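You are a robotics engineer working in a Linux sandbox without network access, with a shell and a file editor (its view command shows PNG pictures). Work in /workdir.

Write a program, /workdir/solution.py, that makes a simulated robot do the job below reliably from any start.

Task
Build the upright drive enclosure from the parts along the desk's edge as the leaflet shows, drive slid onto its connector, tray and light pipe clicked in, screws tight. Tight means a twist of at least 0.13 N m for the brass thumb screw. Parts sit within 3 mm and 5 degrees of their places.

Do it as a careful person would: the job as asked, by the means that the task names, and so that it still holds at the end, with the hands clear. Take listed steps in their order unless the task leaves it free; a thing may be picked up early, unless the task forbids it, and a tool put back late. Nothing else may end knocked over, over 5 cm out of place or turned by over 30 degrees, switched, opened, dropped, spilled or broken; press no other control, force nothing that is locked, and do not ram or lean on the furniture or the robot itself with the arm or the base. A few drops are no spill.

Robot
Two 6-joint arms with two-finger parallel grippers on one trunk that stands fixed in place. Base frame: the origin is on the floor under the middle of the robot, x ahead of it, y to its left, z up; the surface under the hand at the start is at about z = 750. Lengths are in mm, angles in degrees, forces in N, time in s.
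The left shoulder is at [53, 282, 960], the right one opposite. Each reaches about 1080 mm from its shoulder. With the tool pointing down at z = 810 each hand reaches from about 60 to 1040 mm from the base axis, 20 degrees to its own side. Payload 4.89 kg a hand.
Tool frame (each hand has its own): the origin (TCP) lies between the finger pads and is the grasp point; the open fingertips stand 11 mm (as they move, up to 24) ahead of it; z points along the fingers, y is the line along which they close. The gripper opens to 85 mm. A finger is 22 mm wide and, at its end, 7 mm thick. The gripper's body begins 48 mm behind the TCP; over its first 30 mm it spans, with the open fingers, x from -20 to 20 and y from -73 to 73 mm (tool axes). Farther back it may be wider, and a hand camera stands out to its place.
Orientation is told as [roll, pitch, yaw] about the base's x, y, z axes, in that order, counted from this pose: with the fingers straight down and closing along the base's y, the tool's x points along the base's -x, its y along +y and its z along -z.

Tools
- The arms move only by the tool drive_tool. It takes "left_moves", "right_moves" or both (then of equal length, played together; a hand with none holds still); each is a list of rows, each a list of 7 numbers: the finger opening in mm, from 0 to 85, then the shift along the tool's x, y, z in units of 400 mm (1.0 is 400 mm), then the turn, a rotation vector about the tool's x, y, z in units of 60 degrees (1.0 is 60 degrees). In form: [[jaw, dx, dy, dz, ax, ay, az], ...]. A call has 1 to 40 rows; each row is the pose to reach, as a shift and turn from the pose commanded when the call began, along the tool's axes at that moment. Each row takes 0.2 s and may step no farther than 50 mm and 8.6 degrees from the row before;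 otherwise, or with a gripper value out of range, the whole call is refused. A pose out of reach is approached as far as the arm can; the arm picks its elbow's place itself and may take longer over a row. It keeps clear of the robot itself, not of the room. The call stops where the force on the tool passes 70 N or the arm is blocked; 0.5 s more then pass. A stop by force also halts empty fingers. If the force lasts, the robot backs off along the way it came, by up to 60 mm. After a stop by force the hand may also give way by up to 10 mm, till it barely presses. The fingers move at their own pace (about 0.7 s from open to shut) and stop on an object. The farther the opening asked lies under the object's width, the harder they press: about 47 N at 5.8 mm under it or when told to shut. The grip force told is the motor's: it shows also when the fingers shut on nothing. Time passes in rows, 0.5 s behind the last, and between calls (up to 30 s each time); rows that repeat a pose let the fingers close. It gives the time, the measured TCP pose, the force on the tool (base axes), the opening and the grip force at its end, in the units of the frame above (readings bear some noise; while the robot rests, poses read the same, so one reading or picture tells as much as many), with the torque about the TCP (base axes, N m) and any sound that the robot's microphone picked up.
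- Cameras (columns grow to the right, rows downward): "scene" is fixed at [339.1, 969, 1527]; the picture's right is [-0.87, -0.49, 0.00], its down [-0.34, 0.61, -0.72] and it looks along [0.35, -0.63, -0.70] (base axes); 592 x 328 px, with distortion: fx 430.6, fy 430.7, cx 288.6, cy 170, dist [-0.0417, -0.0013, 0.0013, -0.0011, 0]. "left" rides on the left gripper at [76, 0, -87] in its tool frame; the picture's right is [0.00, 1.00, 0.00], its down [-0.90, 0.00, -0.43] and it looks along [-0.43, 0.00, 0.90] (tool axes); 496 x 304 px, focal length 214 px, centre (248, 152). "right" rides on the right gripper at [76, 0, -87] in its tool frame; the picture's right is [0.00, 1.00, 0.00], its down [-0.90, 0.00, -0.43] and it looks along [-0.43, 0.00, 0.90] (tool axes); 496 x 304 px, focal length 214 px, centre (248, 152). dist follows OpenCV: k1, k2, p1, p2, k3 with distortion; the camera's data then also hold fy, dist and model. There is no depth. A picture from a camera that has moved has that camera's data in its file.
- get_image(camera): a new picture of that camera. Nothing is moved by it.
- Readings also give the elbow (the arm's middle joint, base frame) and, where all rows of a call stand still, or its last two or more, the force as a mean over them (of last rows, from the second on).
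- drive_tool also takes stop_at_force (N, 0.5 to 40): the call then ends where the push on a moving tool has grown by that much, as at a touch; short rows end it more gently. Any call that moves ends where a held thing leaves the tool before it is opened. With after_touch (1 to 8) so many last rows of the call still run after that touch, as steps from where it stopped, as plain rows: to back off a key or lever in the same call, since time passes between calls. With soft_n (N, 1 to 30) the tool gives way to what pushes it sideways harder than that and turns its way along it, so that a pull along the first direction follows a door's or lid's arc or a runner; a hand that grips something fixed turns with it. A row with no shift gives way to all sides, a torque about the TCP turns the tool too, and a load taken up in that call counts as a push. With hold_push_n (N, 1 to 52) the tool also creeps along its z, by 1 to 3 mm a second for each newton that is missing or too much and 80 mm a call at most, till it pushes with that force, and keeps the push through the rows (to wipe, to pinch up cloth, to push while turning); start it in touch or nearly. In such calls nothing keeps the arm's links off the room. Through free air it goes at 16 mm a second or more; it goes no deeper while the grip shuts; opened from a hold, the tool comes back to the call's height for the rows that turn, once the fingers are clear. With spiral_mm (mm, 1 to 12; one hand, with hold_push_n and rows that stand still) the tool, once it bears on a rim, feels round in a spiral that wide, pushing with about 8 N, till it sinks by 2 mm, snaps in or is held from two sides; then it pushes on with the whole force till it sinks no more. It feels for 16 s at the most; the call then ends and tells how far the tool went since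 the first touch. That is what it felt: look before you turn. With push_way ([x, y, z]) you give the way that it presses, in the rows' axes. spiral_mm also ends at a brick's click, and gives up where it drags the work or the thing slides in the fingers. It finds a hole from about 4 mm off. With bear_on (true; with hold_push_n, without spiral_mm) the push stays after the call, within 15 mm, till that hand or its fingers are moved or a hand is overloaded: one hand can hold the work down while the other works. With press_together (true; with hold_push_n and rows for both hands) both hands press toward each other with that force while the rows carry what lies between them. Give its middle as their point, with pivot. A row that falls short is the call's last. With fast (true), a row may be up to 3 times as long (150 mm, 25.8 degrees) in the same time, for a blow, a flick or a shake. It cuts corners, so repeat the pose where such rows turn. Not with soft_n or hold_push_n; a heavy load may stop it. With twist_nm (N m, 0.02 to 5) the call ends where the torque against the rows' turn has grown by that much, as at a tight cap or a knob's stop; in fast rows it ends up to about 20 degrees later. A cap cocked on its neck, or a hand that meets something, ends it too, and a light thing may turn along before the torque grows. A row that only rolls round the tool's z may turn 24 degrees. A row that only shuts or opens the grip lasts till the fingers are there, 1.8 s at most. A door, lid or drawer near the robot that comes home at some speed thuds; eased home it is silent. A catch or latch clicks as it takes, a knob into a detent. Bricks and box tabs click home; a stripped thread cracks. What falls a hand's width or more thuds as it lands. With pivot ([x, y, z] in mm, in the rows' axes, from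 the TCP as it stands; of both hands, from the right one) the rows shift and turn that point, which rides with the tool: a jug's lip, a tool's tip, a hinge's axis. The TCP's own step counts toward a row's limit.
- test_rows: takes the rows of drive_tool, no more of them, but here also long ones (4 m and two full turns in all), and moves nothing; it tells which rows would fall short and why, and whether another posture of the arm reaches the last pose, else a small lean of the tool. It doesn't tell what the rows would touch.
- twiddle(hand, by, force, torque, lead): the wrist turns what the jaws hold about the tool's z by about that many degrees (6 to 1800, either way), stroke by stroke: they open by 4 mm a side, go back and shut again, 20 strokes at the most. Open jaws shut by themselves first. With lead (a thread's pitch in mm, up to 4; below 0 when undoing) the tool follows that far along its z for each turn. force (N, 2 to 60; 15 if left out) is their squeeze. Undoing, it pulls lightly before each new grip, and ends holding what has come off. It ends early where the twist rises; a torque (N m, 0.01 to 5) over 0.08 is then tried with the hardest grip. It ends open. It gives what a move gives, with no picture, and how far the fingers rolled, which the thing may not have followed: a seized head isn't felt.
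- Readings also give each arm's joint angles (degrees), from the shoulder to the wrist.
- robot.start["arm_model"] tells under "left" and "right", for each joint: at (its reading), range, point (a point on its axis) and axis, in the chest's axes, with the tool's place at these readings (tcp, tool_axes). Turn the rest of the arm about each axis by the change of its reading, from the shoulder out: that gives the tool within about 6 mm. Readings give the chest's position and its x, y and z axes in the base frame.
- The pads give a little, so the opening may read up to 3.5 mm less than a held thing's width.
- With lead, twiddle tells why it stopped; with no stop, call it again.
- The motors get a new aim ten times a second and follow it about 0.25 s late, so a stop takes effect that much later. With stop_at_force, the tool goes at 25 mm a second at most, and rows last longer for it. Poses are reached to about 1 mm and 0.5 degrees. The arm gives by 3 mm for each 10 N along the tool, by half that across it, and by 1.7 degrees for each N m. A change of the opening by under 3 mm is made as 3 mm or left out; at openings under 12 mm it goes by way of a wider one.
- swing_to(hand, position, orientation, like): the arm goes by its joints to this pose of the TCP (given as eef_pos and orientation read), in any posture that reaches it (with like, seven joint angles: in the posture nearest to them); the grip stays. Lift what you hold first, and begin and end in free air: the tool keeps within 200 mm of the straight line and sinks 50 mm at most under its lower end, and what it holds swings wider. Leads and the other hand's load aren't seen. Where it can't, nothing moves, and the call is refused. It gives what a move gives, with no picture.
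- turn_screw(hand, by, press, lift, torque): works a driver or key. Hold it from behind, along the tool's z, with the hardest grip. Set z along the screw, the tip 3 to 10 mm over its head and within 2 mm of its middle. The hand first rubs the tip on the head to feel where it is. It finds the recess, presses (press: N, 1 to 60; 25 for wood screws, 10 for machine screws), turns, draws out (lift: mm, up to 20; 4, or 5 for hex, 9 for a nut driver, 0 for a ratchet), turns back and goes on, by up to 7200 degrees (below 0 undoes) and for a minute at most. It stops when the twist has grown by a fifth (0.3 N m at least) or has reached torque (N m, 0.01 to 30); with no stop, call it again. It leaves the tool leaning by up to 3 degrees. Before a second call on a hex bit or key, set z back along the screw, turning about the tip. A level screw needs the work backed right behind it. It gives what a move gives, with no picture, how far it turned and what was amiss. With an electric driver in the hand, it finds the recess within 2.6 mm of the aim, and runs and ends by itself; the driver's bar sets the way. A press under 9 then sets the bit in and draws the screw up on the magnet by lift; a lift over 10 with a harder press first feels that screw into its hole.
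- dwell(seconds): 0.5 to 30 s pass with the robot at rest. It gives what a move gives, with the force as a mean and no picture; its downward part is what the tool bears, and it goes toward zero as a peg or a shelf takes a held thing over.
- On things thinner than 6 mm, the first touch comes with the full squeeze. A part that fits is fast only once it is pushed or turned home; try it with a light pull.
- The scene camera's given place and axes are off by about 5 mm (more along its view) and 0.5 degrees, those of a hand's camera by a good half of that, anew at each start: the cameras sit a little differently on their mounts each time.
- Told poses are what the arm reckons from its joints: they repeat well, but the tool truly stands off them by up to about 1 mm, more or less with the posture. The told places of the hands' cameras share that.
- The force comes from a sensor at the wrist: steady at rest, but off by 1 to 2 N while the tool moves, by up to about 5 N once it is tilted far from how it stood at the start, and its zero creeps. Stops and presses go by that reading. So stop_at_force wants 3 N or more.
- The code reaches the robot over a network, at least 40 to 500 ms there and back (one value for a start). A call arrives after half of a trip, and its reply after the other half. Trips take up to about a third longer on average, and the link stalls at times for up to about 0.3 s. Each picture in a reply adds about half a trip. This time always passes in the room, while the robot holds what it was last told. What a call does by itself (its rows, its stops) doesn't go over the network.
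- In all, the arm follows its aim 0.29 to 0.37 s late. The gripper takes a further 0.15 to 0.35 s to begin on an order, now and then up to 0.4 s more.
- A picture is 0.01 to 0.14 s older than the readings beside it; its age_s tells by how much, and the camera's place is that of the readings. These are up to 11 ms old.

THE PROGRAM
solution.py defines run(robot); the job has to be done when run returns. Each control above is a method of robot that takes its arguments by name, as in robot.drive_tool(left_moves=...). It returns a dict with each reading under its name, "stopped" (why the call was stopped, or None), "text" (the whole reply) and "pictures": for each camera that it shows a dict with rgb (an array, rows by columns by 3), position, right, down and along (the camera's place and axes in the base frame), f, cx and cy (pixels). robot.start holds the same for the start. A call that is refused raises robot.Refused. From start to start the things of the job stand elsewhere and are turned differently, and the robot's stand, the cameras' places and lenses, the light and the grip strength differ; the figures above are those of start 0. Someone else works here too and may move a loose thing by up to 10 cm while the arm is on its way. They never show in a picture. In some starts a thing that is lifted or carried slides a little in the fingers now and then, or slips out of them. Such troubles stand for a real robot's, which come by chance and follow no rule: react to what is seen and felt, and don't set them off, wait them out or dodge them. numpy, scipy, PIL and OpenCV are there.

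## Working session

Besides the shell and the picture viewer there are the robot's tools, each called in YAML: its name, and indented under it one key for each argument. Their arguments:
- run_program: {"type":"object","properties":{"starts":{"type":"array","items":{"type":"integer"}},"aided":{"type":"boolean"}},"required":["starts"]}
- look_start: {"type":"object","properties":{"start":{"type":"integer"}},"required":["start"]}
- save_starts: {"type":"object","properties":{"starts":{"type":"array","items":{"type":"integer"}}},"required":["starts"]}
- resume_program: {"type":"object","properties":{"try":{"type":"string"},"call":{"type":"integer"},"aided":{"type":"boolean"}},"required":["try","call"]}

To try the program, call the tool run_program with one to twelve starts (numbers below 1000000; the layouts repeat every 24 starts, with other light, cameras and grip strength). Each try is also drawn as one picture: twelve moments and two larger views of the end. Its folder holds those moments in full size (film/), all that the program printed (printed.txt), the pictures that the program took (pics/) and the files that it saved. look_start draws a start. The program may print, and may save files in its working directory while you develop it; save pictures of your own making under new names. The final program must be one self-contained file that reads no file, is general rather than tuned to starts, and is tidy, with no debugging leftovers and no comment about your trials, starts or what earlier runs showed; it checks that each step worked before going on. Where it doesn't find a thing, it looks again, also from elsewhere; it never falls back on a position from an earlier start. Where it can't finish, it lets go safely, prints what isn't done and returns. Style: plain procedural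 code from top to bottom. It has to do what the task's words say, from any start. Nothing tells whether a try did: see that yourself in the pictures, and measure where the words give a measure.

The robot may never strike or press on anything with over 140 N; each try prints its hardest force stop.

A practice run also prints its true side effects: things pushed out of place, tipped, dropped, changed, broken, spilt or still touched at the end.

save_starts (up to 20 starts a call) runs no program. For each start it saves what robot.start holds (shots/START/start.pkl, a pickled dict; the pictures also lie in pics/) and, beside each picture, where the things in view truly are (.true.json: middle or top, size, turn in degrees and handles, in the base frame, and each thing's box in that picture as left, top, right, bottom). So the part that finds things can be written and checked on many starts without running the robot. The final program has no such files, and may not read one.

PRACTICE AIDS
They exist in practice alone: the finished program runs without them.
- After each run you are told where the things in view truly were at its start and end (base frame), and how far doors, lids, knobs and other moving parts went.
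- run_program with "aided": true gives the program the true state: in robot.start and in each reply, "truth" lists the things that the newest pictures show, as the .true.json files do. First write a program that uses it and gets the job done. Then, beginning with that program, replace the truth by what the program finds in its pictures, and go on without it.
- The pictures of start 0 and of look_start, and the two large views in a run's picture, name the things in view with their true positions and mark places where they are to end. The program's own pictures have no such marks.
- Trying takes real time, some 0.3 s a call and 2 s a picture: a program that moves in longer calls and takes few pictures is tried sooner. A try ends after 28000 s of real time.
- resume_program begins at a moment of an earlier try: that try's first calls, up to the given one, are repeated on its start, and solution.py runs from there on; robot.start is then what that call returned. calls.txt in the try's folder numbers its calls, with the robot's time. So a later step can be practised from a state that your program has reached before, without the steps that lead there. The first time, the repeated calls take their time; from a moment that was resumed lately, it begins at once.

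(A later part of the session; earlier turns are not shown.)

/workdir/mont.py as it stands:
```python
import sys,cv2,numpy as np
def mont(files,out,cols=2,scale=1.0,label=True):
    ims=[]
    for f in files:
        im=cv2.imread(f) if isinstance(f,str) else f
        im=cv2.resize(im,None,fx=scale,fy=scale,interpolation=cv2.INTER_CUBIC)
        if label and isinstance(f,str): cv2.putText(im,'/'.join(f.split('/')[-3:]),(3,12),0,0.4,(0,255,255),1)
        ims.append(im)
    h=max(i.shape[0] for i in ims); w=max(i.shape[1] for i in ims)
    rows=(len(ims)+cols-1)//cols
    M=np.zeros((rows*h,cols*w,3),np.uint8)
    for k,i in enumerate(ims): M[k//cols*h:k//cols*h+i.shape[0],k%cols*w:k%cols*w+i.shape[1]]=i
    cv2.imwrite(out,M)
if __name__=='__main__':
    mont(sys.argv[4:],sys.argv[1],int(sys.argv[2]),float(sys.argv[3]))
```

View /workdir/v/a.png

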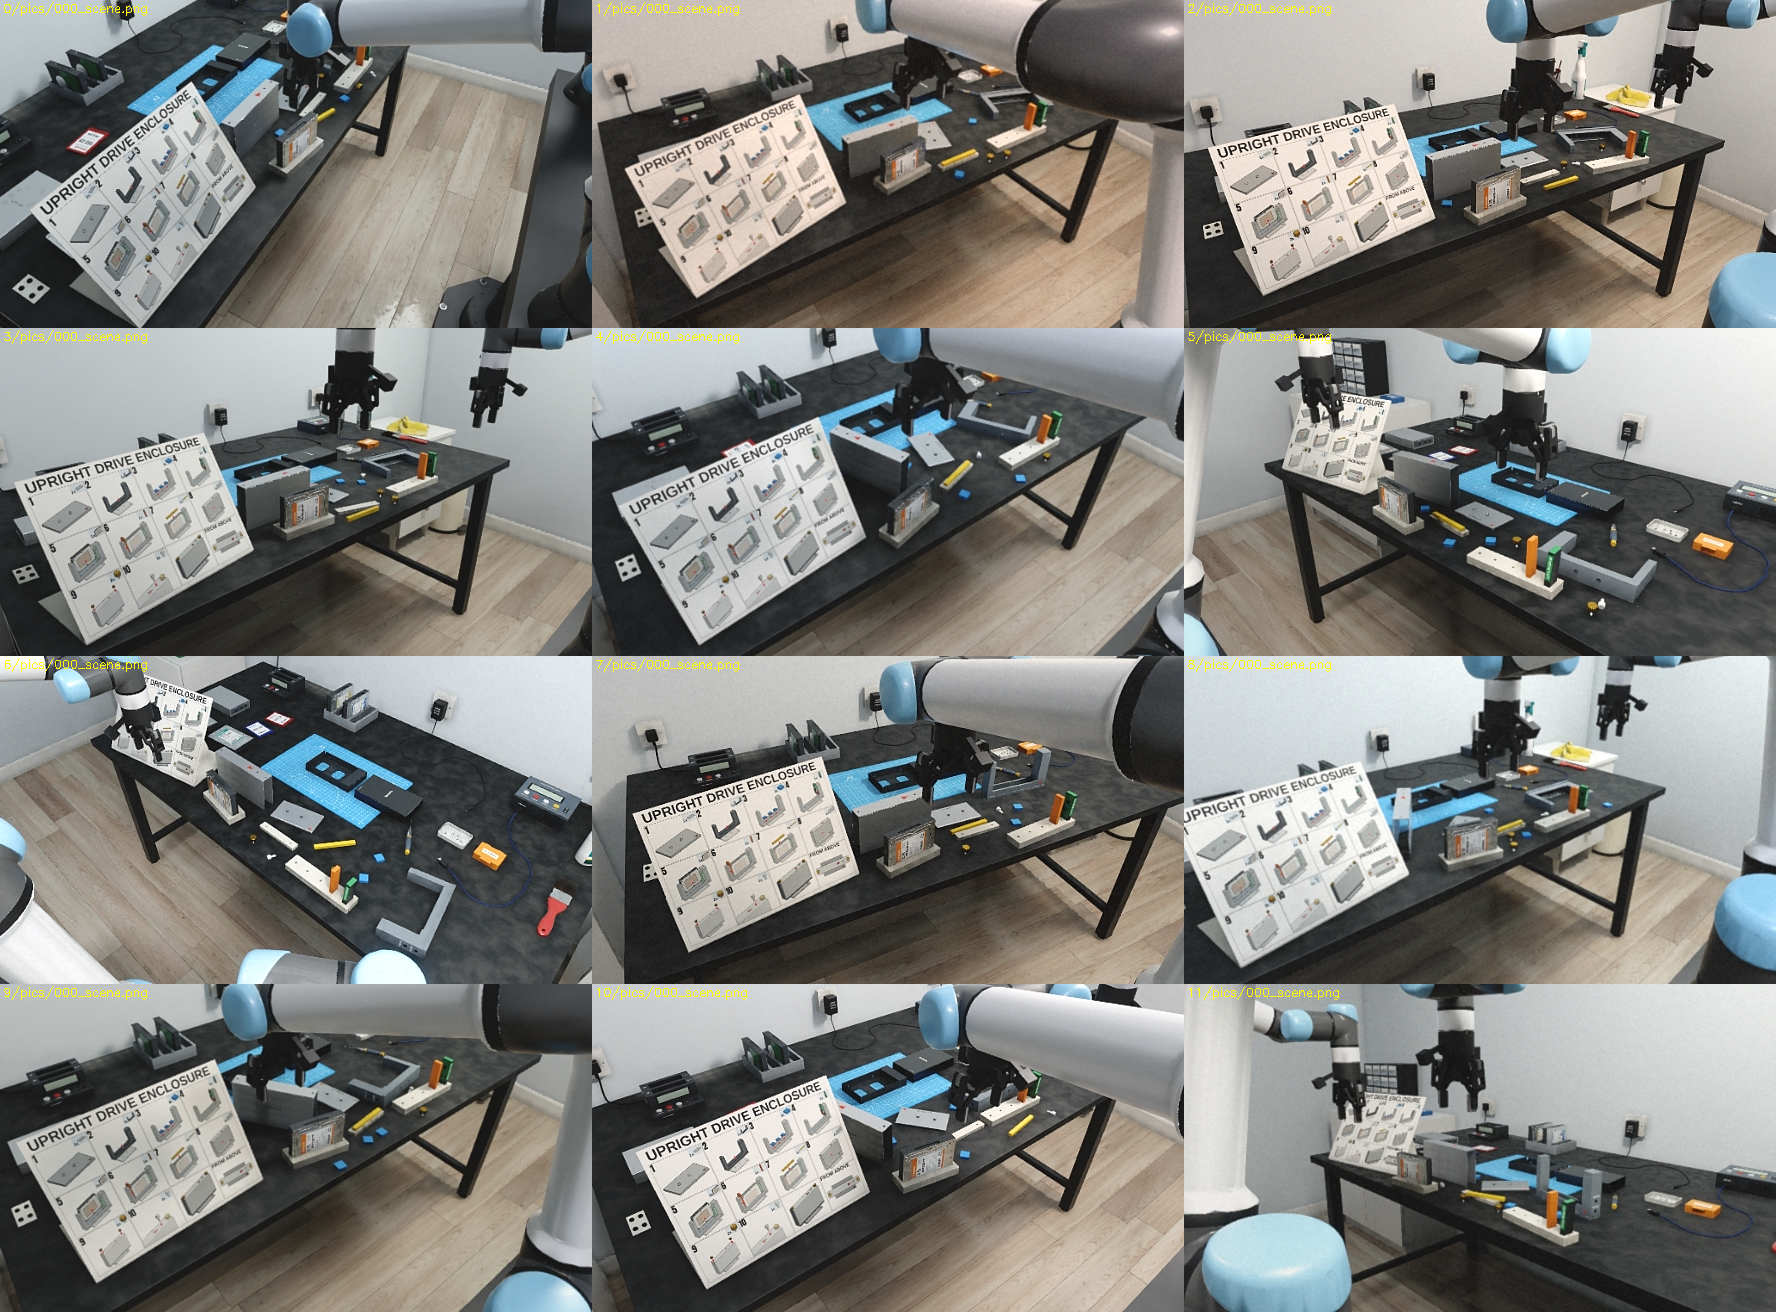

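View /workdir/v/b.png

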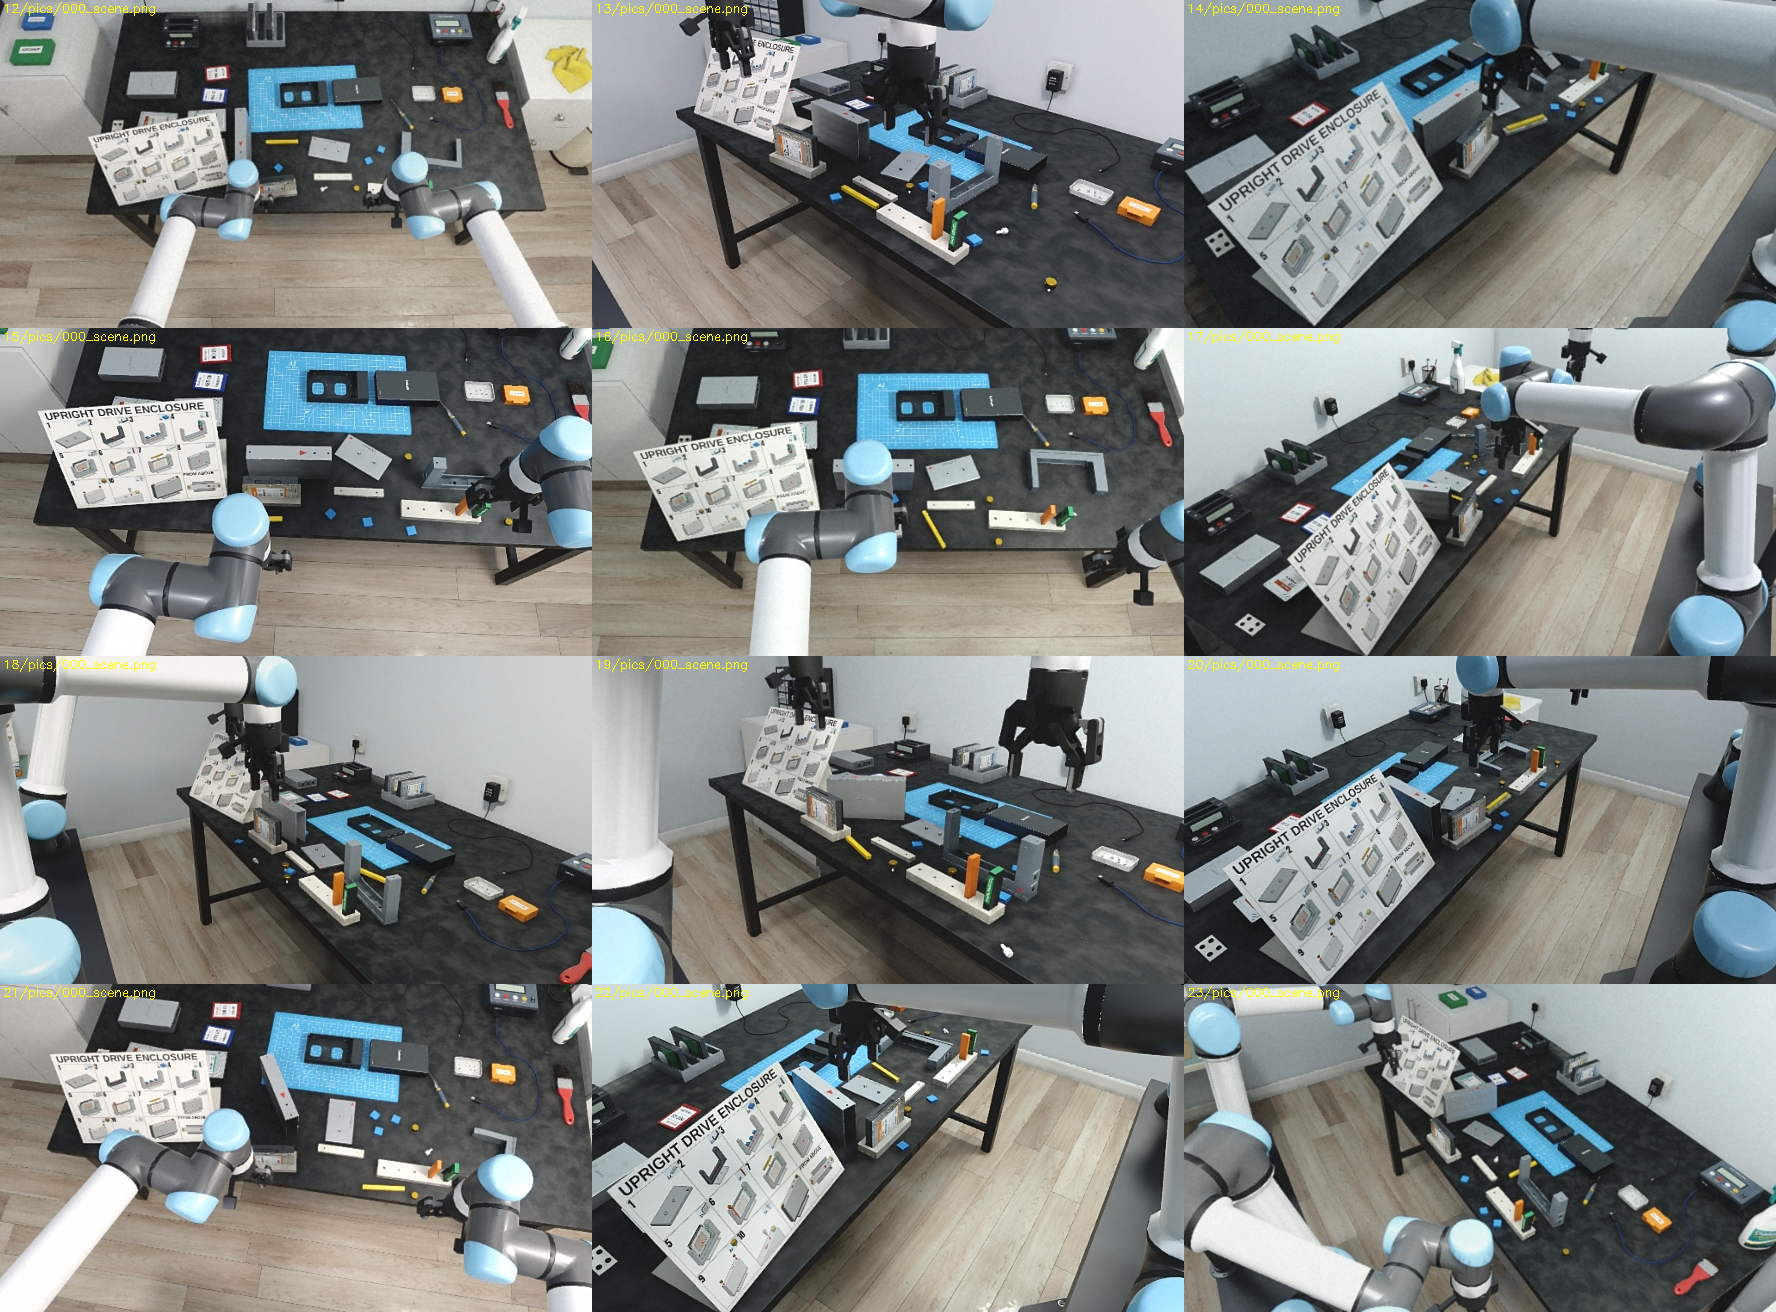

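```bash
cd /workdir; mkdir -p dev; cat > dev/base.py <<'E'
import numpy as np, cv2, pickle
from scipy.spatial.transform import Rotation as Rot
DOWN = np.diag([-1.0, 1.0, -1.0])
S = {}
def unit(v):
    v = np.asarray(v, float); return v / np.linalg.norm(v)
def rotv(v): return Rot.from_rotvec(np.radians(np.asarray(v, float))).as_matrix()
def rz(a): return rotv([0, 0, a])
def ry(a): return rotv([0, a, 0])
def rx(a): return rotv([a, 0, 0])
def logr(R): return np.degrees(Rot.from_matrix(R).as_rotvec())
def meas(r, h):
    return np.array(r[h + '_eef_pos'], float), Rot.from_euler('xyz', r[h + '_orientation'], degrees=True).as_matrix() @ DOWN
def init(robot):
    S['robot'] = robot; S['last'] = robot.start
    for h in ('left', 'right'):
        S[h + 'jaw'] = min(85, robot.start[h + '_gripper_width'])
def pose(h): return meas(S['last'], h)
def move(h, p=None, R=None, jaw=None, step=40, astep=8, hold=0, **kw):
    robot = S['robot']
    if jaw is not None: S[h + 'jaw'] = jaw
    while True:
        p0, R0 = pose(h)
        p1 = p0 if p is None else np.asarray(p, float); R1 = R0 if R is None else R
        d = R0.T @ (p1 - p0); a = logr(R0.T @ R1)
        n = int(max(1, np.ceil(np.linalg.norm(d) / step), np.ceil(np.linalg.norm(a) / astep)))
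        rows = [[S[h + 'jaw'], *(d * k / n / 400), *(a * k / n / 60)] for k in range(1, n + 1)]
        rows += [rows[-1]] * hold
        r = robot.drive_tool(**{h + '_moves': [[float(x) for x in q] for q in rows[:40]]}, **kw)
        S['last'] = r
        if n <= 40 or r['stopped']: return r
CAMP = np.array([76, 0, -87.0])
CAMR = np.array([[0, 1, 0], [-0.9026, 0, -0.4304], [-0.4304, 0, 0.9026]]).T
def campose(target, along, dist, right):
    al = unit(along); ri = unit(np.array(right, float) - al * np.dot(right, al)); dn = np.cross(al, ri)
    R = np.array([ri, dn, al]).T @ CAMR.T
    return np.asarray(target, float) - al * dist - R @ CAMP, R
def snap(cam, name):
    r = S['robot'].get_image(camera=cam)
    pickle.dump(r, open(name + '.pkl', 'wb'))
    return r
E
cat > dev/t1.py <<'E'
def run(robot):
    init(robot)
    n = np.array([0.89, 0, -0.45]); up = np.array([0.45, 0, 0.89]); c = np.array([835, 580, 883.])
    p, R = campose(c, n, 300, [0, -1, 0])
    print(p, R)
    r = move('left', [560, 400, 1100])
    print(r.keys(), r['text'])
    p, R = campose(c, n, 280, [0, 1, 0])
    print(p, R)
    r = move('left', [560, 450, 1100], rz(-90) @ DOWN); print(r['text'])
    r = move('left', [560, 450, 1100], rz(-170) @ DOWN); print(r['text'])
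    p, R = campose(c, n, 280, [0, -1, 0])
    r = move('left', p, R); print(r['text'])
    r = snap('left', 'all'); print(r.keys(), r['text'])
E
cat dev/base.py dev/t1.py > solution.py
```

```text
(no output)
```

run_program:
  starts: [0]
  aided: true

```text
start 0: the program ran to its end; ended at 10 s after 5 calls; force stops 0; side effects: none; picture: runs/004_start0/film.png
truly, at the start (base frame, mm): enclosure stand middle [886.0, -18.0, 758.0], turned -81.0 degrees; damper pad middle [820.0, 158.0, 755.0], turned -102.0 degrees; damper pad middle [732.0, -89.0, 755.0], turned 161.0 degrees; bridge board middle [762.0, -326.0, 802.0], turned 0.0 degrees; locking wedge middle [762.0, -280.0, 806.0], turned -90.0 degrees; drive rail middle [753.0, 44.0, 757.0], turned -108.0 degrees; upright sleeve middle [884.0, 200.0, 810.0], turned -89.0 degrees; upright tray middle [890.0, -300.0, 769.0], turned -92.0 degrees; archive drive middle [734.0, 217.0, 805.0], turned -9.0 degrees; brass thumb screw middle [844.0, -152.0, 761.0], turned 127.0 degrees; brass thumb screw middle [720.0, -171.0, 760.0], turned 81.0 degrees; light pipe middle [704.0, -266.0, 756.0], turned 146.0 degrees; archive drive holder middle [734.0, 217.0, 761.0], turned -99.0 degrees; enclosure parts holder middle [762.0, -235.0, 760.0], turned -90.0 degrees; rail holder middle [802.0, -10.0, 755.0], turned -90.0 degrees; enclosure leaflet middle [861.0, 580.0, 883.0], turned -89.0 degrees
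truly, at the end (base frame, mm): enclosure stand middle [886.0, -18.0, 758.0], turned -81.0 degrees; damper pad middle [820.0, 158.0, 755.0], turned -102.0 degrees; damper pad middle [732.0, -89.0, 755.0], turned 161.0 degrees; bridge board middle [762.0, -326.0, 802.0], turned 0.0 degrees; locking wedge middle [762.0, -280.0, 806.0], turned -90.0 degrees; drive rail middle [753.0, 44.0, 757.0], turned -108.0 degrees; upright sleeve middle [884.0, 200.0, 810.0], turned -89.0 degrees; upright tray middle [890.0, -300.0, 769.0], turned -92.0 degrees; archive drive middle [734.0, 217.0, 805.0], turned -9.0 degrees; brass thumb screw middle [844.0, -152.0, 761.0], turned 127.0 degrees; brass thumb screw middle [720.0, -171.0, 760.0], turned 81.0 degrees; light pipe middle [704.0, -266.0, 756.0], turned 146.0 degrees; enclosure parts holder middle [762.0, -235.0, 760.0], turned -90.0 degrees; enclosure leaflet middle [861.0, 580.0, 883.0], turned -89.0 degrees; screwdriver middle [1074.0, -299.0, 757.0], turned -153.0 degrees; square usb plug middle [1046.0, -431.0, 756.0], turned 160.0 degrees
t_force: [0.0, -0.4, -0.1]
left_torque: [0.06, -0.01, 0.0]
left_gripper_width: 85.2
left_finger_force: 0.0
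left_joint angles: [-18.9, -0.8, 0.0, 96.9, 95.9, 90.1, -108.9]
left_elbow: [56.9, 412.0, 1385.1]
right_eef_pos: [717.9, -355.0, 1012.2]
right_orientation: [-0.2, -0.1, 0.0]
right_force: [0.0, 0.0, 0.0]
right_torque: [-0.02, 0.01, 0.01]
right_gripper_width: 85.2
right_finger_force: 0.1
right_joint angles: [-6.0, 23.2, 0.0, 81.1, 104.3, 90.2, -6.0]
right_elbow: [227.1, -430.2, 1351.2]
left joints allow a turn about the tool's z of: [60.0, -280.0]
chest position: [-0.1, 0.1, 959.9]
chest axes: [[1.0, 0.0, 0.0], [0.0, 1.0, 0.0], [0.0, 0.0, 1.0]]
t: 8.1
left_eef_pos: [560.0, 449.7, 1100.0]
left_orientation: [-0.2, 0.0, -156.5]
left_force: [-0.6, -0.1, -0.4]
left_torque: [0.02, -0.09, -0.01]
left_gripper_width: 85.2
left_finger_force: 0.1
left_joint angles: [-18.8, -0.9, 0.0, 97.2, 96.2, 90.2, -175.3]
left_elbow: [55.9, 411.0, 1384.9]
left hand out of reach, approached as far as the arm can: row 10 (row 10: joint 6 at its end (1 is at the shoulder); short by 1.0 mm and 6.0 degrees)
right_eef_pos: [717.9, -355.0, 1012.2]
right_orientation: [-0.2, -0.1, 0.0]
right_force: [0.3, 0.0, -0.1]
right_torque: [-0.02, 0.04, 0.01]
right_gripper_width: 85.2
right_finger_force: 0.1
right_joint angles: [-6.0, 23.2, 0.0, 81.0, 104.3, 90.2, -6.0]
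right_elbow: [227.1, -430.2, 1351.2]
left joints allow a turn about the tool's z of: [0.0, -350.0]
chest position: [-0.1, 0.1, 959.9]
chest axes: [[1.0, 0.0, 0.0], [0.0, 1.0, 0.0], [0.0, 0.0, 1.0]]
t: 9.1
left_eef_pos: [563.3, 450.2, 1096.9]
left_orientation: [0.1, 1.8, -156.5]
left_force: [0.0, -0.2, 0.4]
left_torque: [0.03, 0.0, 0.01]
left_gripper_width: 85.2
left_finger_force: 0.1
left_joint angles: [-18.8, -1.4, 0.0, 98.7, 99.1, 90.1, -175.4]
left_elbow: [52.0, 410.0, 1384.9]
left hand out of reach, approached as far as the arm can: row 1 (row 1: joint 6 at its end (1 is at the shoulder); short by 16.0 mm and 6.0 degrees)
right_eef_pos: [717.9, -355.1, 1012.2]
right_orientation: [-0.2, -0.1, 0.0]
right_force: [0.3, 0.0, 0.0]
right_torque: [0.0, 0.04, 0.0]
right_gripper_width: 85.2
right_finger_force: 0.0
right_joint angles: [-6.0, 23.2, 0.0, 81.0, 104.3, 90.2, -6.0]
right_elbow: [227.1, -430.2, 1351.2]
left joints allow a turn about the tool's z of: [0.0, -350.0]
chest position: [-0.1, 0.1, 959.9]
chest axes: [[1.0, 0.0, 0.0], [0.0, 1.0, 0.0], [0.0, 0.0, 1.0]]
dict_keys(['stopped', 'text', 'taken', 'truth', 'pictures']) taken
```

```bash
cd /workdir; cat > dev/t1.py <<'E'
def run(robot):
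    init(robot)
    n = np.array([0.89, 0, -0.45]); up = np.array([0.45, 0, 0.89]); c = np.array([835, 580, 883.])
    r = move('left', [560, 400, 1100])
    p, R = campose(c, n, 280, [0, 1, 0])
    r = move('left', p, R)
    r = snap('left', 'all')
    for i, u in enumerate((70, -15, -95)):
        for j, y in enumerate((150, 50, -50, -150)):
            p, R = campose(c + up * u + [0, y, 0], n, 160, [0, 1, 0])
            r = move('left', p, R, stop_at_force=4); print(r['stopped'], r['left_eef_pos'])
            snap('left', f'p{i}{j}')
E
cat dev/base.py dev/t1.py > solution.py
```

```text
(no output)
```

run_program:
  starts: [0]
  aided: true

```text
start 0: the program ran to its end; ended at 88 s after 27 calls; force stops 0; side effects: none; picture: runs/005_start0/film.png
truly, at the start (base frame, mm): enclosure stand middle [886.0, -18.0, 758.0], turned -81.0 degrees; damper pad middle [820.0, 158.0, 755.0], turned -102.0 degrees; damper pad middle [732.0, -89.0, 755.0], turned 161.0 degrees; bridge board middle [762.0, -326.0, 802.0], turned 0.0 degrees; locking wedge middle [762.0, -280.0, 806.0], turned -90.0 degrees; drive rail middle [753.0, 44.0, 757.0], turned -108.0 degrees; upright sleeve middle [884.0, 200.0, 810.0], turned -89.0 degrees; upright tray middle [890.0, -300.0, 769.0], turned -92.0 degrees; archive drive middle [734.0, 217.0, 805.0], turned -9.0 degrees; brass thumb screw middle [844.0, -152.0, 761.0], turned 127.0 degrees; brass thumb screw middle [720.0, -171.0, 760.0], turned 81.0 degrees; light pipe middle [704.0, -266.0, 756.0], turned 146.0 degrees; archive drive holder middle [734.0, 217.0, 761.0], turned -99.0 degrees; enclosure parts holder middle [762.0, -235.0, 760.0], turned -90.0 degrees; rail holder middle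 [802.0, -10.0, 755.0], turned -90.0 degrees; enclosure leaflet middle [861.0, 580.0, 883.0], turned -89.0 degrees
truly, at the end (base frame, mm): enclosure stand middle [886.0, -18.0, 758.0], turned -81.0 degrees; damper pad middle [732.0, -89.0, 755.0], turned 161.0 degrees; bridge board middle [762.0, -326.0, 802.0], turned 0.0 degrees; locking wedge middle [762.0, -280.0, 806.0], turned -90.0 degrees; drive rail middle [753.0, 44.0, 757.0], turned -108.0 degrees; upright sleeve middle [884.0, 200.0, 810.0], turned -89.0 degrees; upright tray middle [890.0, -300.0, 769.0], turned -92.0 degrees; archive drive middle [734.0, 217.0, 805.0], turned -9.0 degrees; brass thumb screw middle [844.0, -152.0, 761.0], turned 127.0 degrees; brass thumb screw middle [720.0, -171.0, 760.0], turned 81.0 degrees; light pipe middle [704.0, -266.0, 756.0], turned 146.0 degrees; enclosure leaflet middle [861.0, 580.0, 883.0], turned -89.0 degrees; archive drive holder middle [734.0, 217.0, 761.0], turned -99.0 degrees; enclosure parts holder middle [762.0, -235.0, 760.0], turned -90.0 degrees; hard drive middle [1025.0, 670.0, 763.0], turned -95.0 degrees; screwdriver middle [1074.0, -299.0, 757.0], turned -153.0 degrees
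None [837.3, 730.0, 994.5]
None [836.1, 630.1, 995.1]
None [837.3, 529.4, 994.5]
None [837.3, 430.4, 995.3]
None [798.7, 729.7, 919.0]
None [799.8, 630.2, 919.3]
None [798.8, 530.2, 919.1]
None [799.2, 429.6, 919.5]
None [763.1, 730.8, 849.0]
None [762.6, 629.4, 847.6]
None [762.6, 530.1, 848.2]
None [763.1, 430.1, 848.2]
```

```bash
cd /workdir; ls runs/005_start0 runs/005_start0/pics; cat runs/005_start0/calls.txt | head -8; python3 -c "
import pickle,cv2,numpy as np
from mont import mont
L=lambda n: pickle.load(open(f'runs/005_start0/{n}.pkl','rb'))['pictures']['left']['rgb'][::-1,::-1,::-1].copy()
mont([L('all')],'v/a.png',1,3)
mont([L(f'p{i}{j}') for i in range(3) for j in range(4)],'v/b.png',4,1)
"
```

```text
runs/005_start0:
all.pkl
calls.txt
film
film.png
p00.pkl
p01.pkl
p02.pkl
p03.pkl
p10.pkl
p11.pkl
p12.pkl
p13.pkl
p20.pkl
p21.pkl
p22.pkl
p23.pkl
pics
printed.txt
solution.py

runs/005_start0/pics:
000_left.json
000_left.png
000_right.json
000_right.png
000_scene.json
000_scene.png
003_left.json
003_left.png
006_left.json
006_left.png
009_left.json
009_left.png
012_left.json
012_left.png
015_left.json
015_left.png
018_left.json
018_left.png
021_left.json
021_left.png
024_left.json
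024_left.png
027_left.json
027_left.png
030_left.json
030_left.png
033_left.json
033_left.png
036_left.json
036_left.png
039_left.json
039_left.png
1 2.0 s drive_tool
2 4.2 s drive_tool
3 4.5 s get_image
4 13.6 s drive_tool
5 13.8 s get_image
6 18.8 s drive_tool
7 19.0 s get_image
8 24.0 s drive_tool
```

View /workdir/v/a.png

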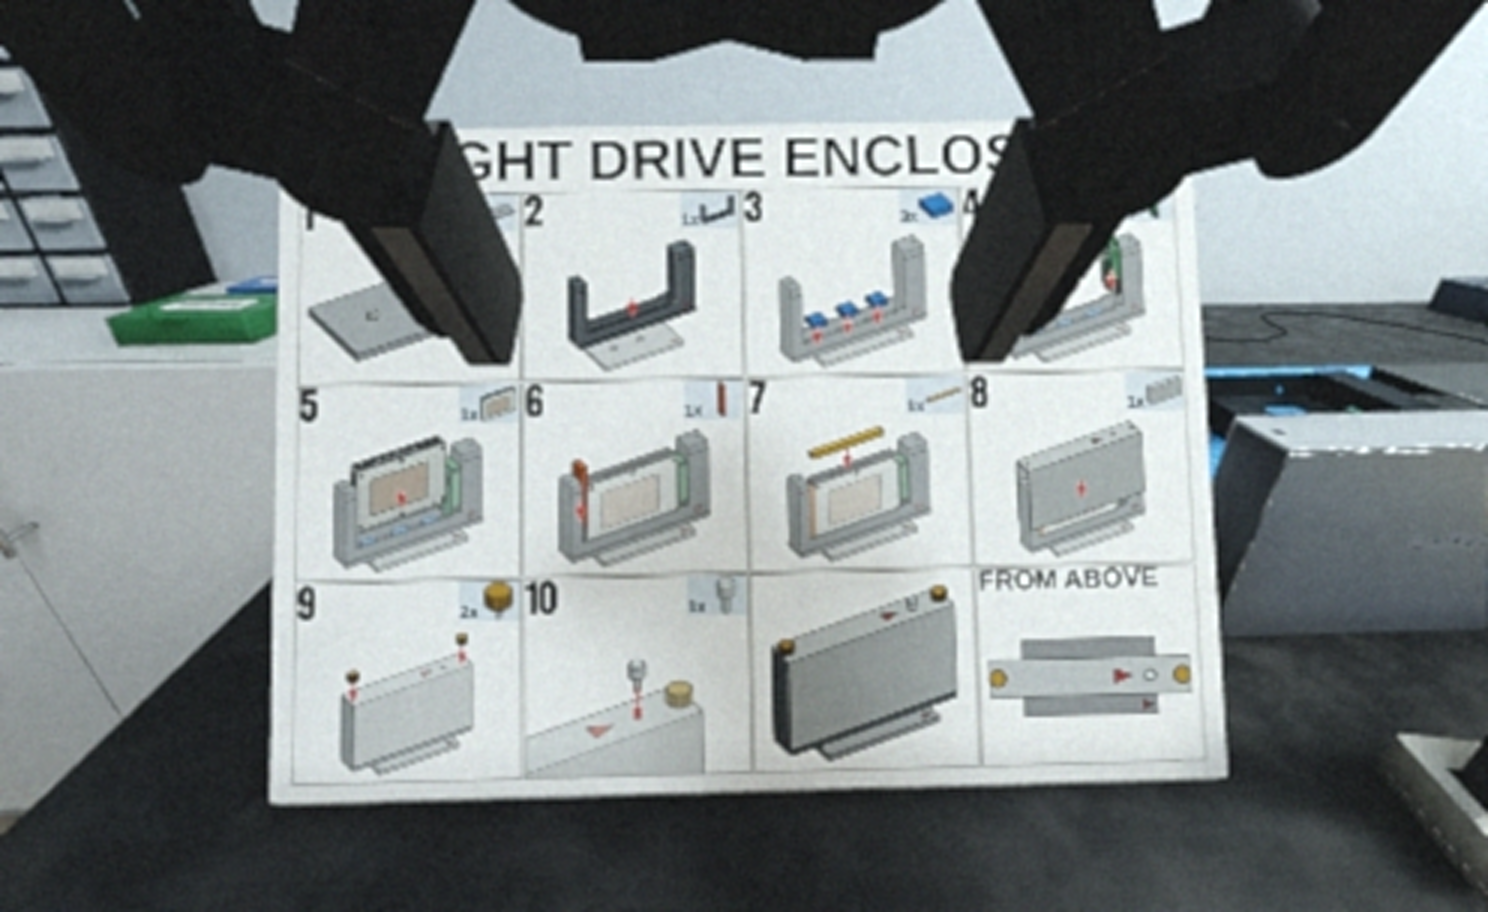

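View /workdir/v/b.png

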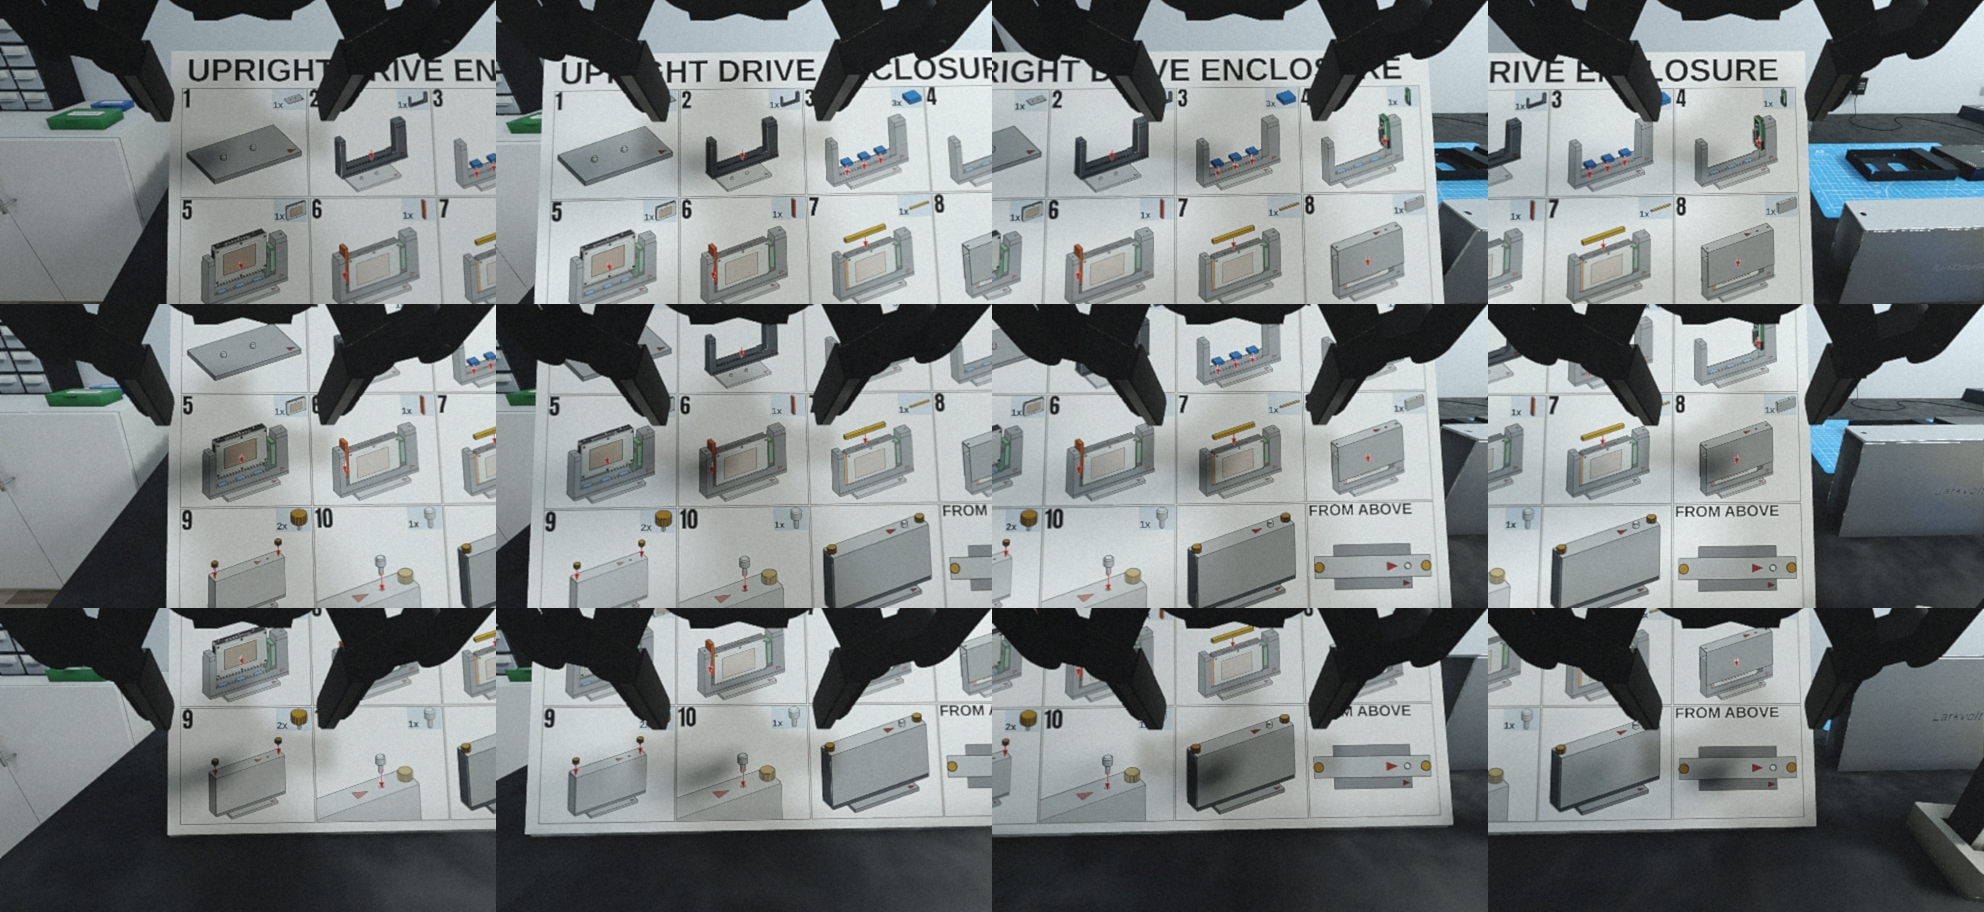

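```bash
cd /workdir; cat > dev/sr.py <<'E'
import pickle,cv2,numpy as np,sys
sys.path.insert(0,'.')
from mont import mont
L=lambda n: pickle.load(open(f'runs/005_start0/{n}.pkl','rb'))['pictures']['left']['rgb'][::-1,::-1,::-1].copy()
ims={(i,j):L(f'p{i}{j}') for i in range(3) for j in range(4)}
K=5;outs=[]
for i in range(2):
  for j in range(4):
    ref=cv2.resize(ims[i,j][90:200,185:312],None,fx=K,fy=K,interpolation=cv2.INTER_CUBIC).astype(np.float32)
    hp=lambda a:(lambda g:g/cv2.GaussianBlur(g,(0,0),25))(a.mean(2)+1)
    acc=[ref]
    for (a,b),im in ims.items():
        if (a,b)==(i,j) or a>i or abs(b-j)>1 or a<i-1: continue
        big=cv2.resize(cv2.copyMakeBorder(im,0,20,0,0,cv2.BORDER_REPLICATE),None,fx=K,fy=K,interpolation=cv2.INTER_CUBIC).astype(np.float32)
        x0=(185+(j-b)*128)*K; y0=(90+(i-a)*110)*K
        t=hp(ref)[150:480,120:520]
        w=hp(big)[y0+150-50:y0+480+50,x0+120-50:x0+520+50]
        m=cv2.matchTemplate(w,t,cv2.TM_CCOEFF_NORMED); _,v,_,l=cv2.minMaxLoc(m)
        H=np.array([[1,0,x0+120-50+l[0]],[0,1,y0+100+l[1]],[0,0,1]],np.float32)
        try:
            c,H=cv2.findTransformECC(t,hp(big),H,cv2.MOTION_HOMOGRAPHY,(3,50,1e-5))
        except Exception as e: continue
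        H=H@np.array([[1,0,-120],[0,1,-150],[0,0,1]])
        if c>0.8: acc.append(cv2.warpPerspective(big,H,ref.shape[1::-1],flags=cv2.WARP_INVERSE_MAP|cv2.INTER_LINEAR))
    m=np.mean(acc,0); print(len(acc))
    m=m+1.5*(m-cv2.GaussianBlur(m,(0,0),4))
    outs.append(np.clip(m*1.3,0,255).astype(np.uint8))
mont(outs[:6],'v/a.png',3,1)
E
python3 dev/sr.py
```

```text
2
3
3
2
4
6
6
4
```

View /workdir/v/a.png

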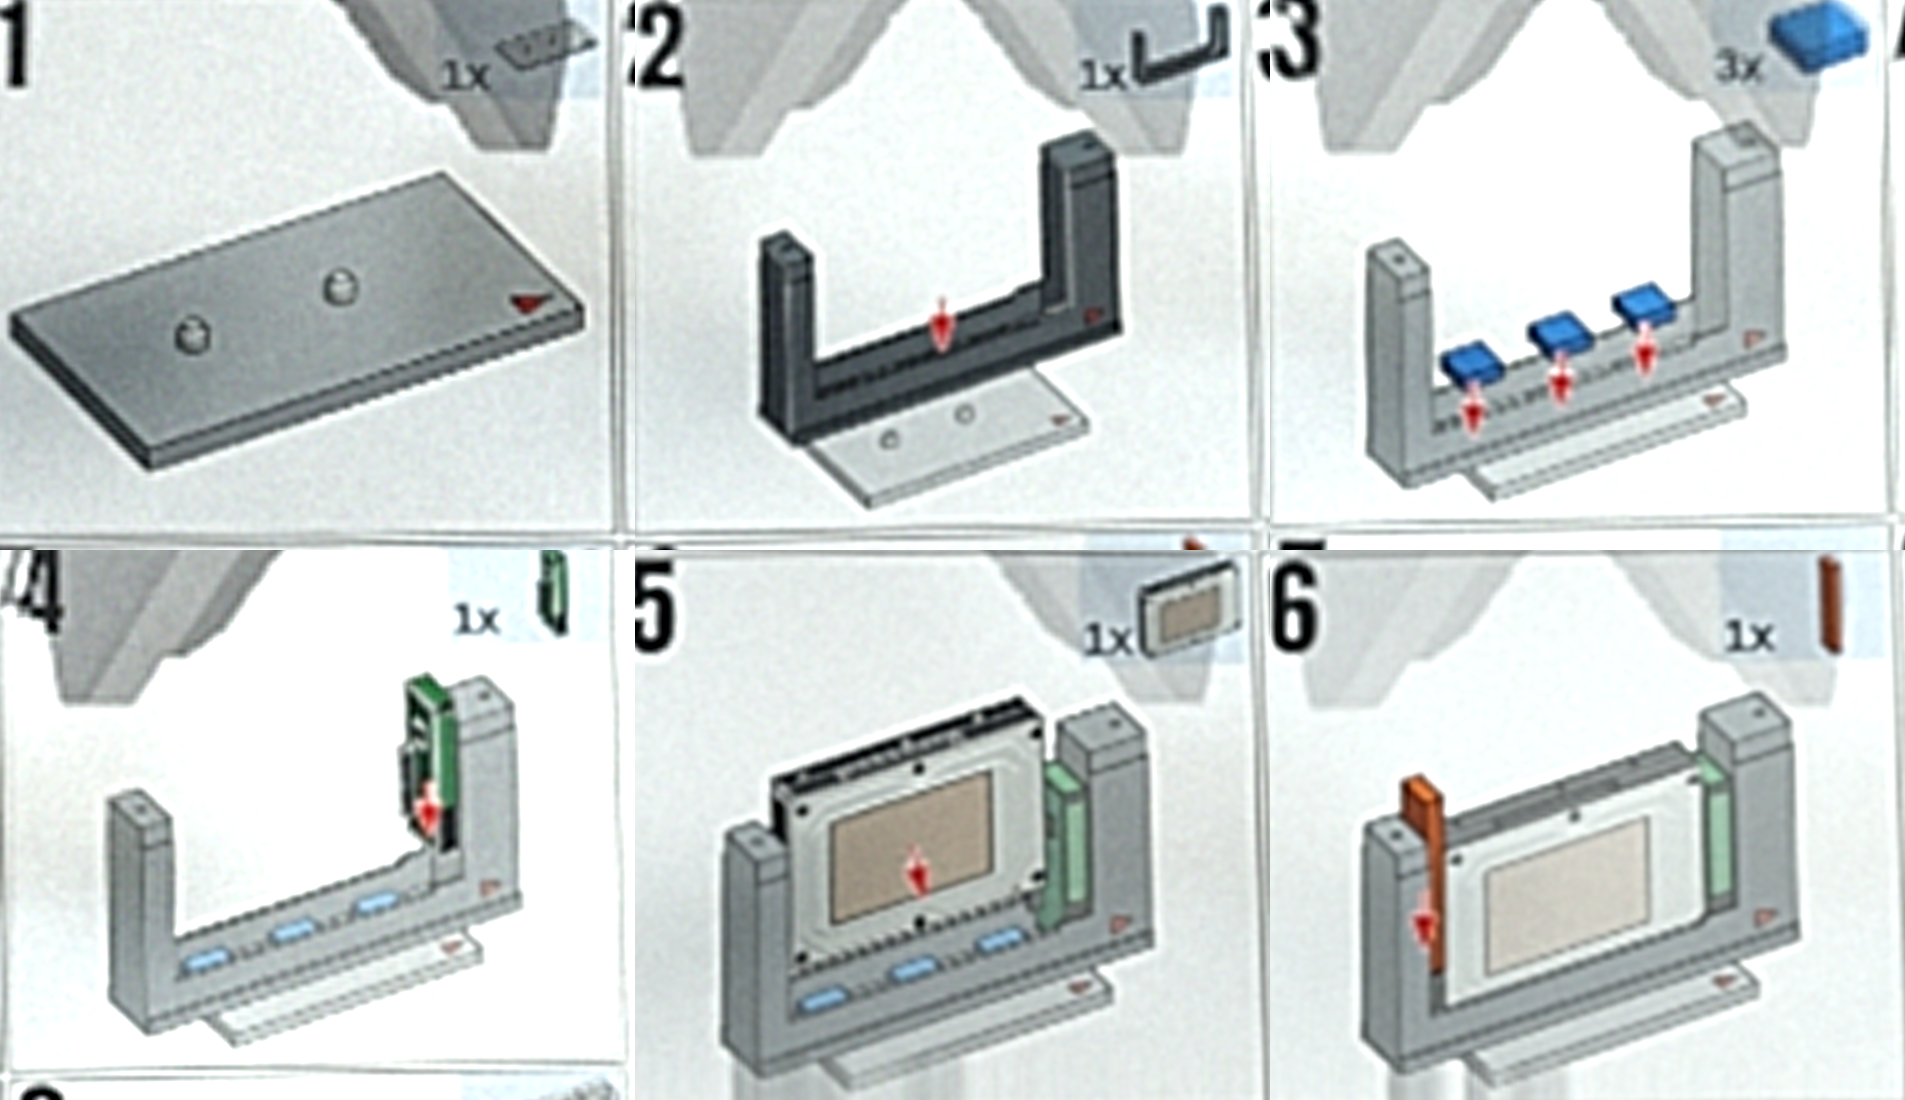

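```bash
cd /workdir; cat > dev/t2.py <<'E'
def view(h, name, target, az, el, dist):
    al = rz(az) @ np.array([np.cos(np.radians(el)), 0, -np.sin(np.radians(el))])
    p, R = campose(target, al, dist, rz(az) @ [0, 1, 0])
    p0, R0 = pose(h)
    if max(p0[2], p[2]) < 930:
        move(h, [p0[0], p0[1], 940]); 
    move(h, [p[0], p[1], max(p[2], 940)], R)
    r = move(h, p, R, stop_at_force=5)
    print(name, r['stopped'], p.round(), r[h + '_eef_pos'])
    snap(h, name)
def run(robot):
    init(robot)
    move('left', [600, 400, 1100])
    view('right', 'tray_top', [894, -206, 775], 0, 90, 150)
    view('right', 'tray_top2', [894, -206, 775], 0, 90, 260)
    view('right', 'tray_top3', [891, -275, 775], 0, 90, 245)
    view('right', 'tray_top4', [897, -130, 775], 0, 90, 245)
    view('right', 'tray_f', [894, -206, 800], 0, 45, 200)
    view('right', 'tray_l', [892, -266, 790], -90, 55, 200)
    view('right', 'tray_r', [896, -146, 790], 90, 55, 200)
    view('right', 'tray_e', [888, -320, 820], 90, 35, 170)
    view('right', 'bw_top', [676, -190, 850], 0, 90, 150)
    view('right', 'bw_f', [676, -190, 810], 0, 30, 160)
    view('right', 'bw_r', [678, -214, 810], 90, 30, 160)
    view('right', 'bw_r2', [678, -214, 810], 45, 30, 160)
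    view('right', 'bw_l', [678, -190, 810], -50, 35, 170)
    view('right', 'pipe_top', [806, -83, 756], 0, 90, 150)
    view('right', 'pipe_s', [806, -83, 756], -90, 60, 150)
    view('right', 'screw_s', [764, -282, 760], 90, 30, 150)
    view('right', 'stand_top', [848, 61, 758], 0, 90, 160)
    view('right', 'stand_s', [848, 61, 758], 0, 40, 180)
    view('right', 'rail_top', [774, 53, 758], 0, 90, 150)
    view('right', 'rail_s', [774, 53, 758], 0, 40, 160)
    view('right', 'rail_e', [774, 3, 758], 90, 50, 160)
    view('right', 'drive_e', [738, 200, 805], 90, 35, 160)
    move('right', [700, 0, 1000])
    move('right', [700, -400, 1000], DOWN)
    view('left', 'drive_top', [726, 274, 856], 0, 90, 150)
    view('left', 'sleeve_top', [832, 267, 870], 0, 90, 160)
    view('left', 'drive_f', [726, 274, 810], 0, 35, 170)
E
cat dev/base.py dev/t2.py > solution.py
```

```text
(no output)
```

run_program:
  starts: [7]
  aided: true

```text
start 7: the program ran to its end; ended at 193 s after 95 calls; force stops 0; side effects: none; picture: runs/006_start7/film.png
truly, at the start (base frame, mm): enclosure stand middle [848.0, 61.0, 758.0], turned 88.0 degrees; damper pad middle [735.0, -85.0, 755.0], turned -108.0 degrees; damper pad middle [799.0, -145.0, 755.0], turned 155.0 degrees; bridge board middle [678.0, -214.0, 802.0], turned 4.0 degrees; locking wedge middle [675.0, -169.0, 806.0], turned -86.0 degrees; drive rail middle [774.0, 53.0, 757.0], turned -88.0 degrees; upright sleeve middle [832.0, 267.0, 810.0], turned -85.0 degrees; upright tray middle [894.0, -206.0, 813.0], turned -93.0 degrees; archive drive middle [726.0, 274.0, 805.0], turned 10.0 degrees; brass thumb screw middle [764.0, -282.0, 761.0], turned -72.0 degrees; brass thumb screw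 middle [685.0, 126.0, 761.0], turned -19.0 degrees; light pipe middle [806.0, -83.0, 756.0], turned 177.0 degrees; enclosure parts holder middle [671.0, -124.0, 760.0], turned -86.0 degrees; archive drive holder middle [726.0, 274.0, 761.0], turned -80.0 degrees; rail holder middle [752.0, 40.0, 755.0], turned -90.0 degrees
truly, at the end (base frame, mm): enclosure stand middle [848.0, 61.0, 758.0], turned 88.0 degrees; damper pad middle [735.0, -85.0, 755.0], turned -108.0 degrees; damper pad middle [799.0, -145.0, 755.0], turned 155.0 degrees; bridge board middle [678.0, -214.0, 802.0], turned 4.0 degrees; locking wedge middle [675.0, -169.0, 806.0], turned -86.0 degrees; drive rail middle [774.0, 53.0, 757.0], turned -88.0 degrees; upright sleeve middle [832.0, 267.0, 810.0], turned -85.0 degrees; upright tray middle [894.0, -206.0, 813.0], turned -93.0 degrees; archive drive middle [726.0, 274.0, 805.0], turned 10.0 degrees; brass thumb screw middle [764.0, -282.0, 761.0], turned -72.0 degrees; brass thumb screw middle [685.0, 126.0, 761.0], turned -19.0 degrees; light pipe middle [806.0, -83.0, 756.0], turned 177.0 degrees; archive drive holder middle [726.0, 274.0, 761.0], turned -80.0 degrees; rail holder middle [752.0, 40.0, 755.0], turned -90.0 degrees; enclosure parts holder middle [671.0, -124.0, 760.0], turned -86.0 degrees; enclosure leaflet middle [789.0, 635.0, 883.0], turned -80.0 degrees
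truly, parts that move: screw box lid turns from 0 (shut) to 150 (open) degrees: -0 at the start, -0 to -0 on the way, -0 at the end
tray_top None [ 925. -206.  814.] [835.6, -203.9, 961.5]
tray_top2 None [ 925. -206.  924.] [836.5, -203.9, 959.7]
tray_top3 None [ 922. -275.  909.] [838.5, -208.2, 957.3]
tray_top4 None [ 928. -130.  909.] [839.4, -205.8, 954.9]
tray_f None [ 853. -206.  885.] [853.8, -206.2, 884.9]
tray_l None [ 892. -241.  881.] [891.4, -240.7, 880.2]
tray_r None [ 896. -171.  881.] [896.0, -171.4, 880.8]
tray_e None [ 888. -350.  879.] [887.7, -351.1, 879.7]
bw_top None [ 707. -190.  889.] [707.1, -190.0, 888.3]
bw_f None [ 649. -190.  861.] [649.2, -189.8, 861.4]
bw_r None [ 678. -241.  861.] [678.0, -241.3, 861.5]
bw_r2 None [ 659. -233.  861.] [659.2, -232.9, 860.9]
bw_l None [ 659. -167.  869.] [658.6, -166.5, 869.0]
pipe_top None [837. -83. 795.] [812.9, -94.6, 915.1]
pipe_s None [806. -91. 805.] [806.0, -90.8, 804.9]
screw_s None [ 764. -300.  806.] [763.9, -299.7, 806.8]
stand_top None [879.  61. 807.] [839.0, -56.4, 937.3]
stand_s None [815.  61. 826.] [815.6, 60.3, 826.1]
rail_top None [805.  53. 797.] [806.4, 53.8, 926.7]
rail_s None [757.  53. 813.] [756.1, 52.8, 812.9]
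rail_e None [774.  -4. 815.] [773.7, -4.2, 815.2]
drive_e None [738. 178. 858.] [737.7, 178.0, 858.5]
drive_top None [757. 274. 895.] [756.9, 273.9, 894.9]
sleeve_top None [863. 267. 919.] [824.5, 270.0, 937.9]
drive_f None [696. 274. 869.] [695.9, 273.9, 869.5]
```

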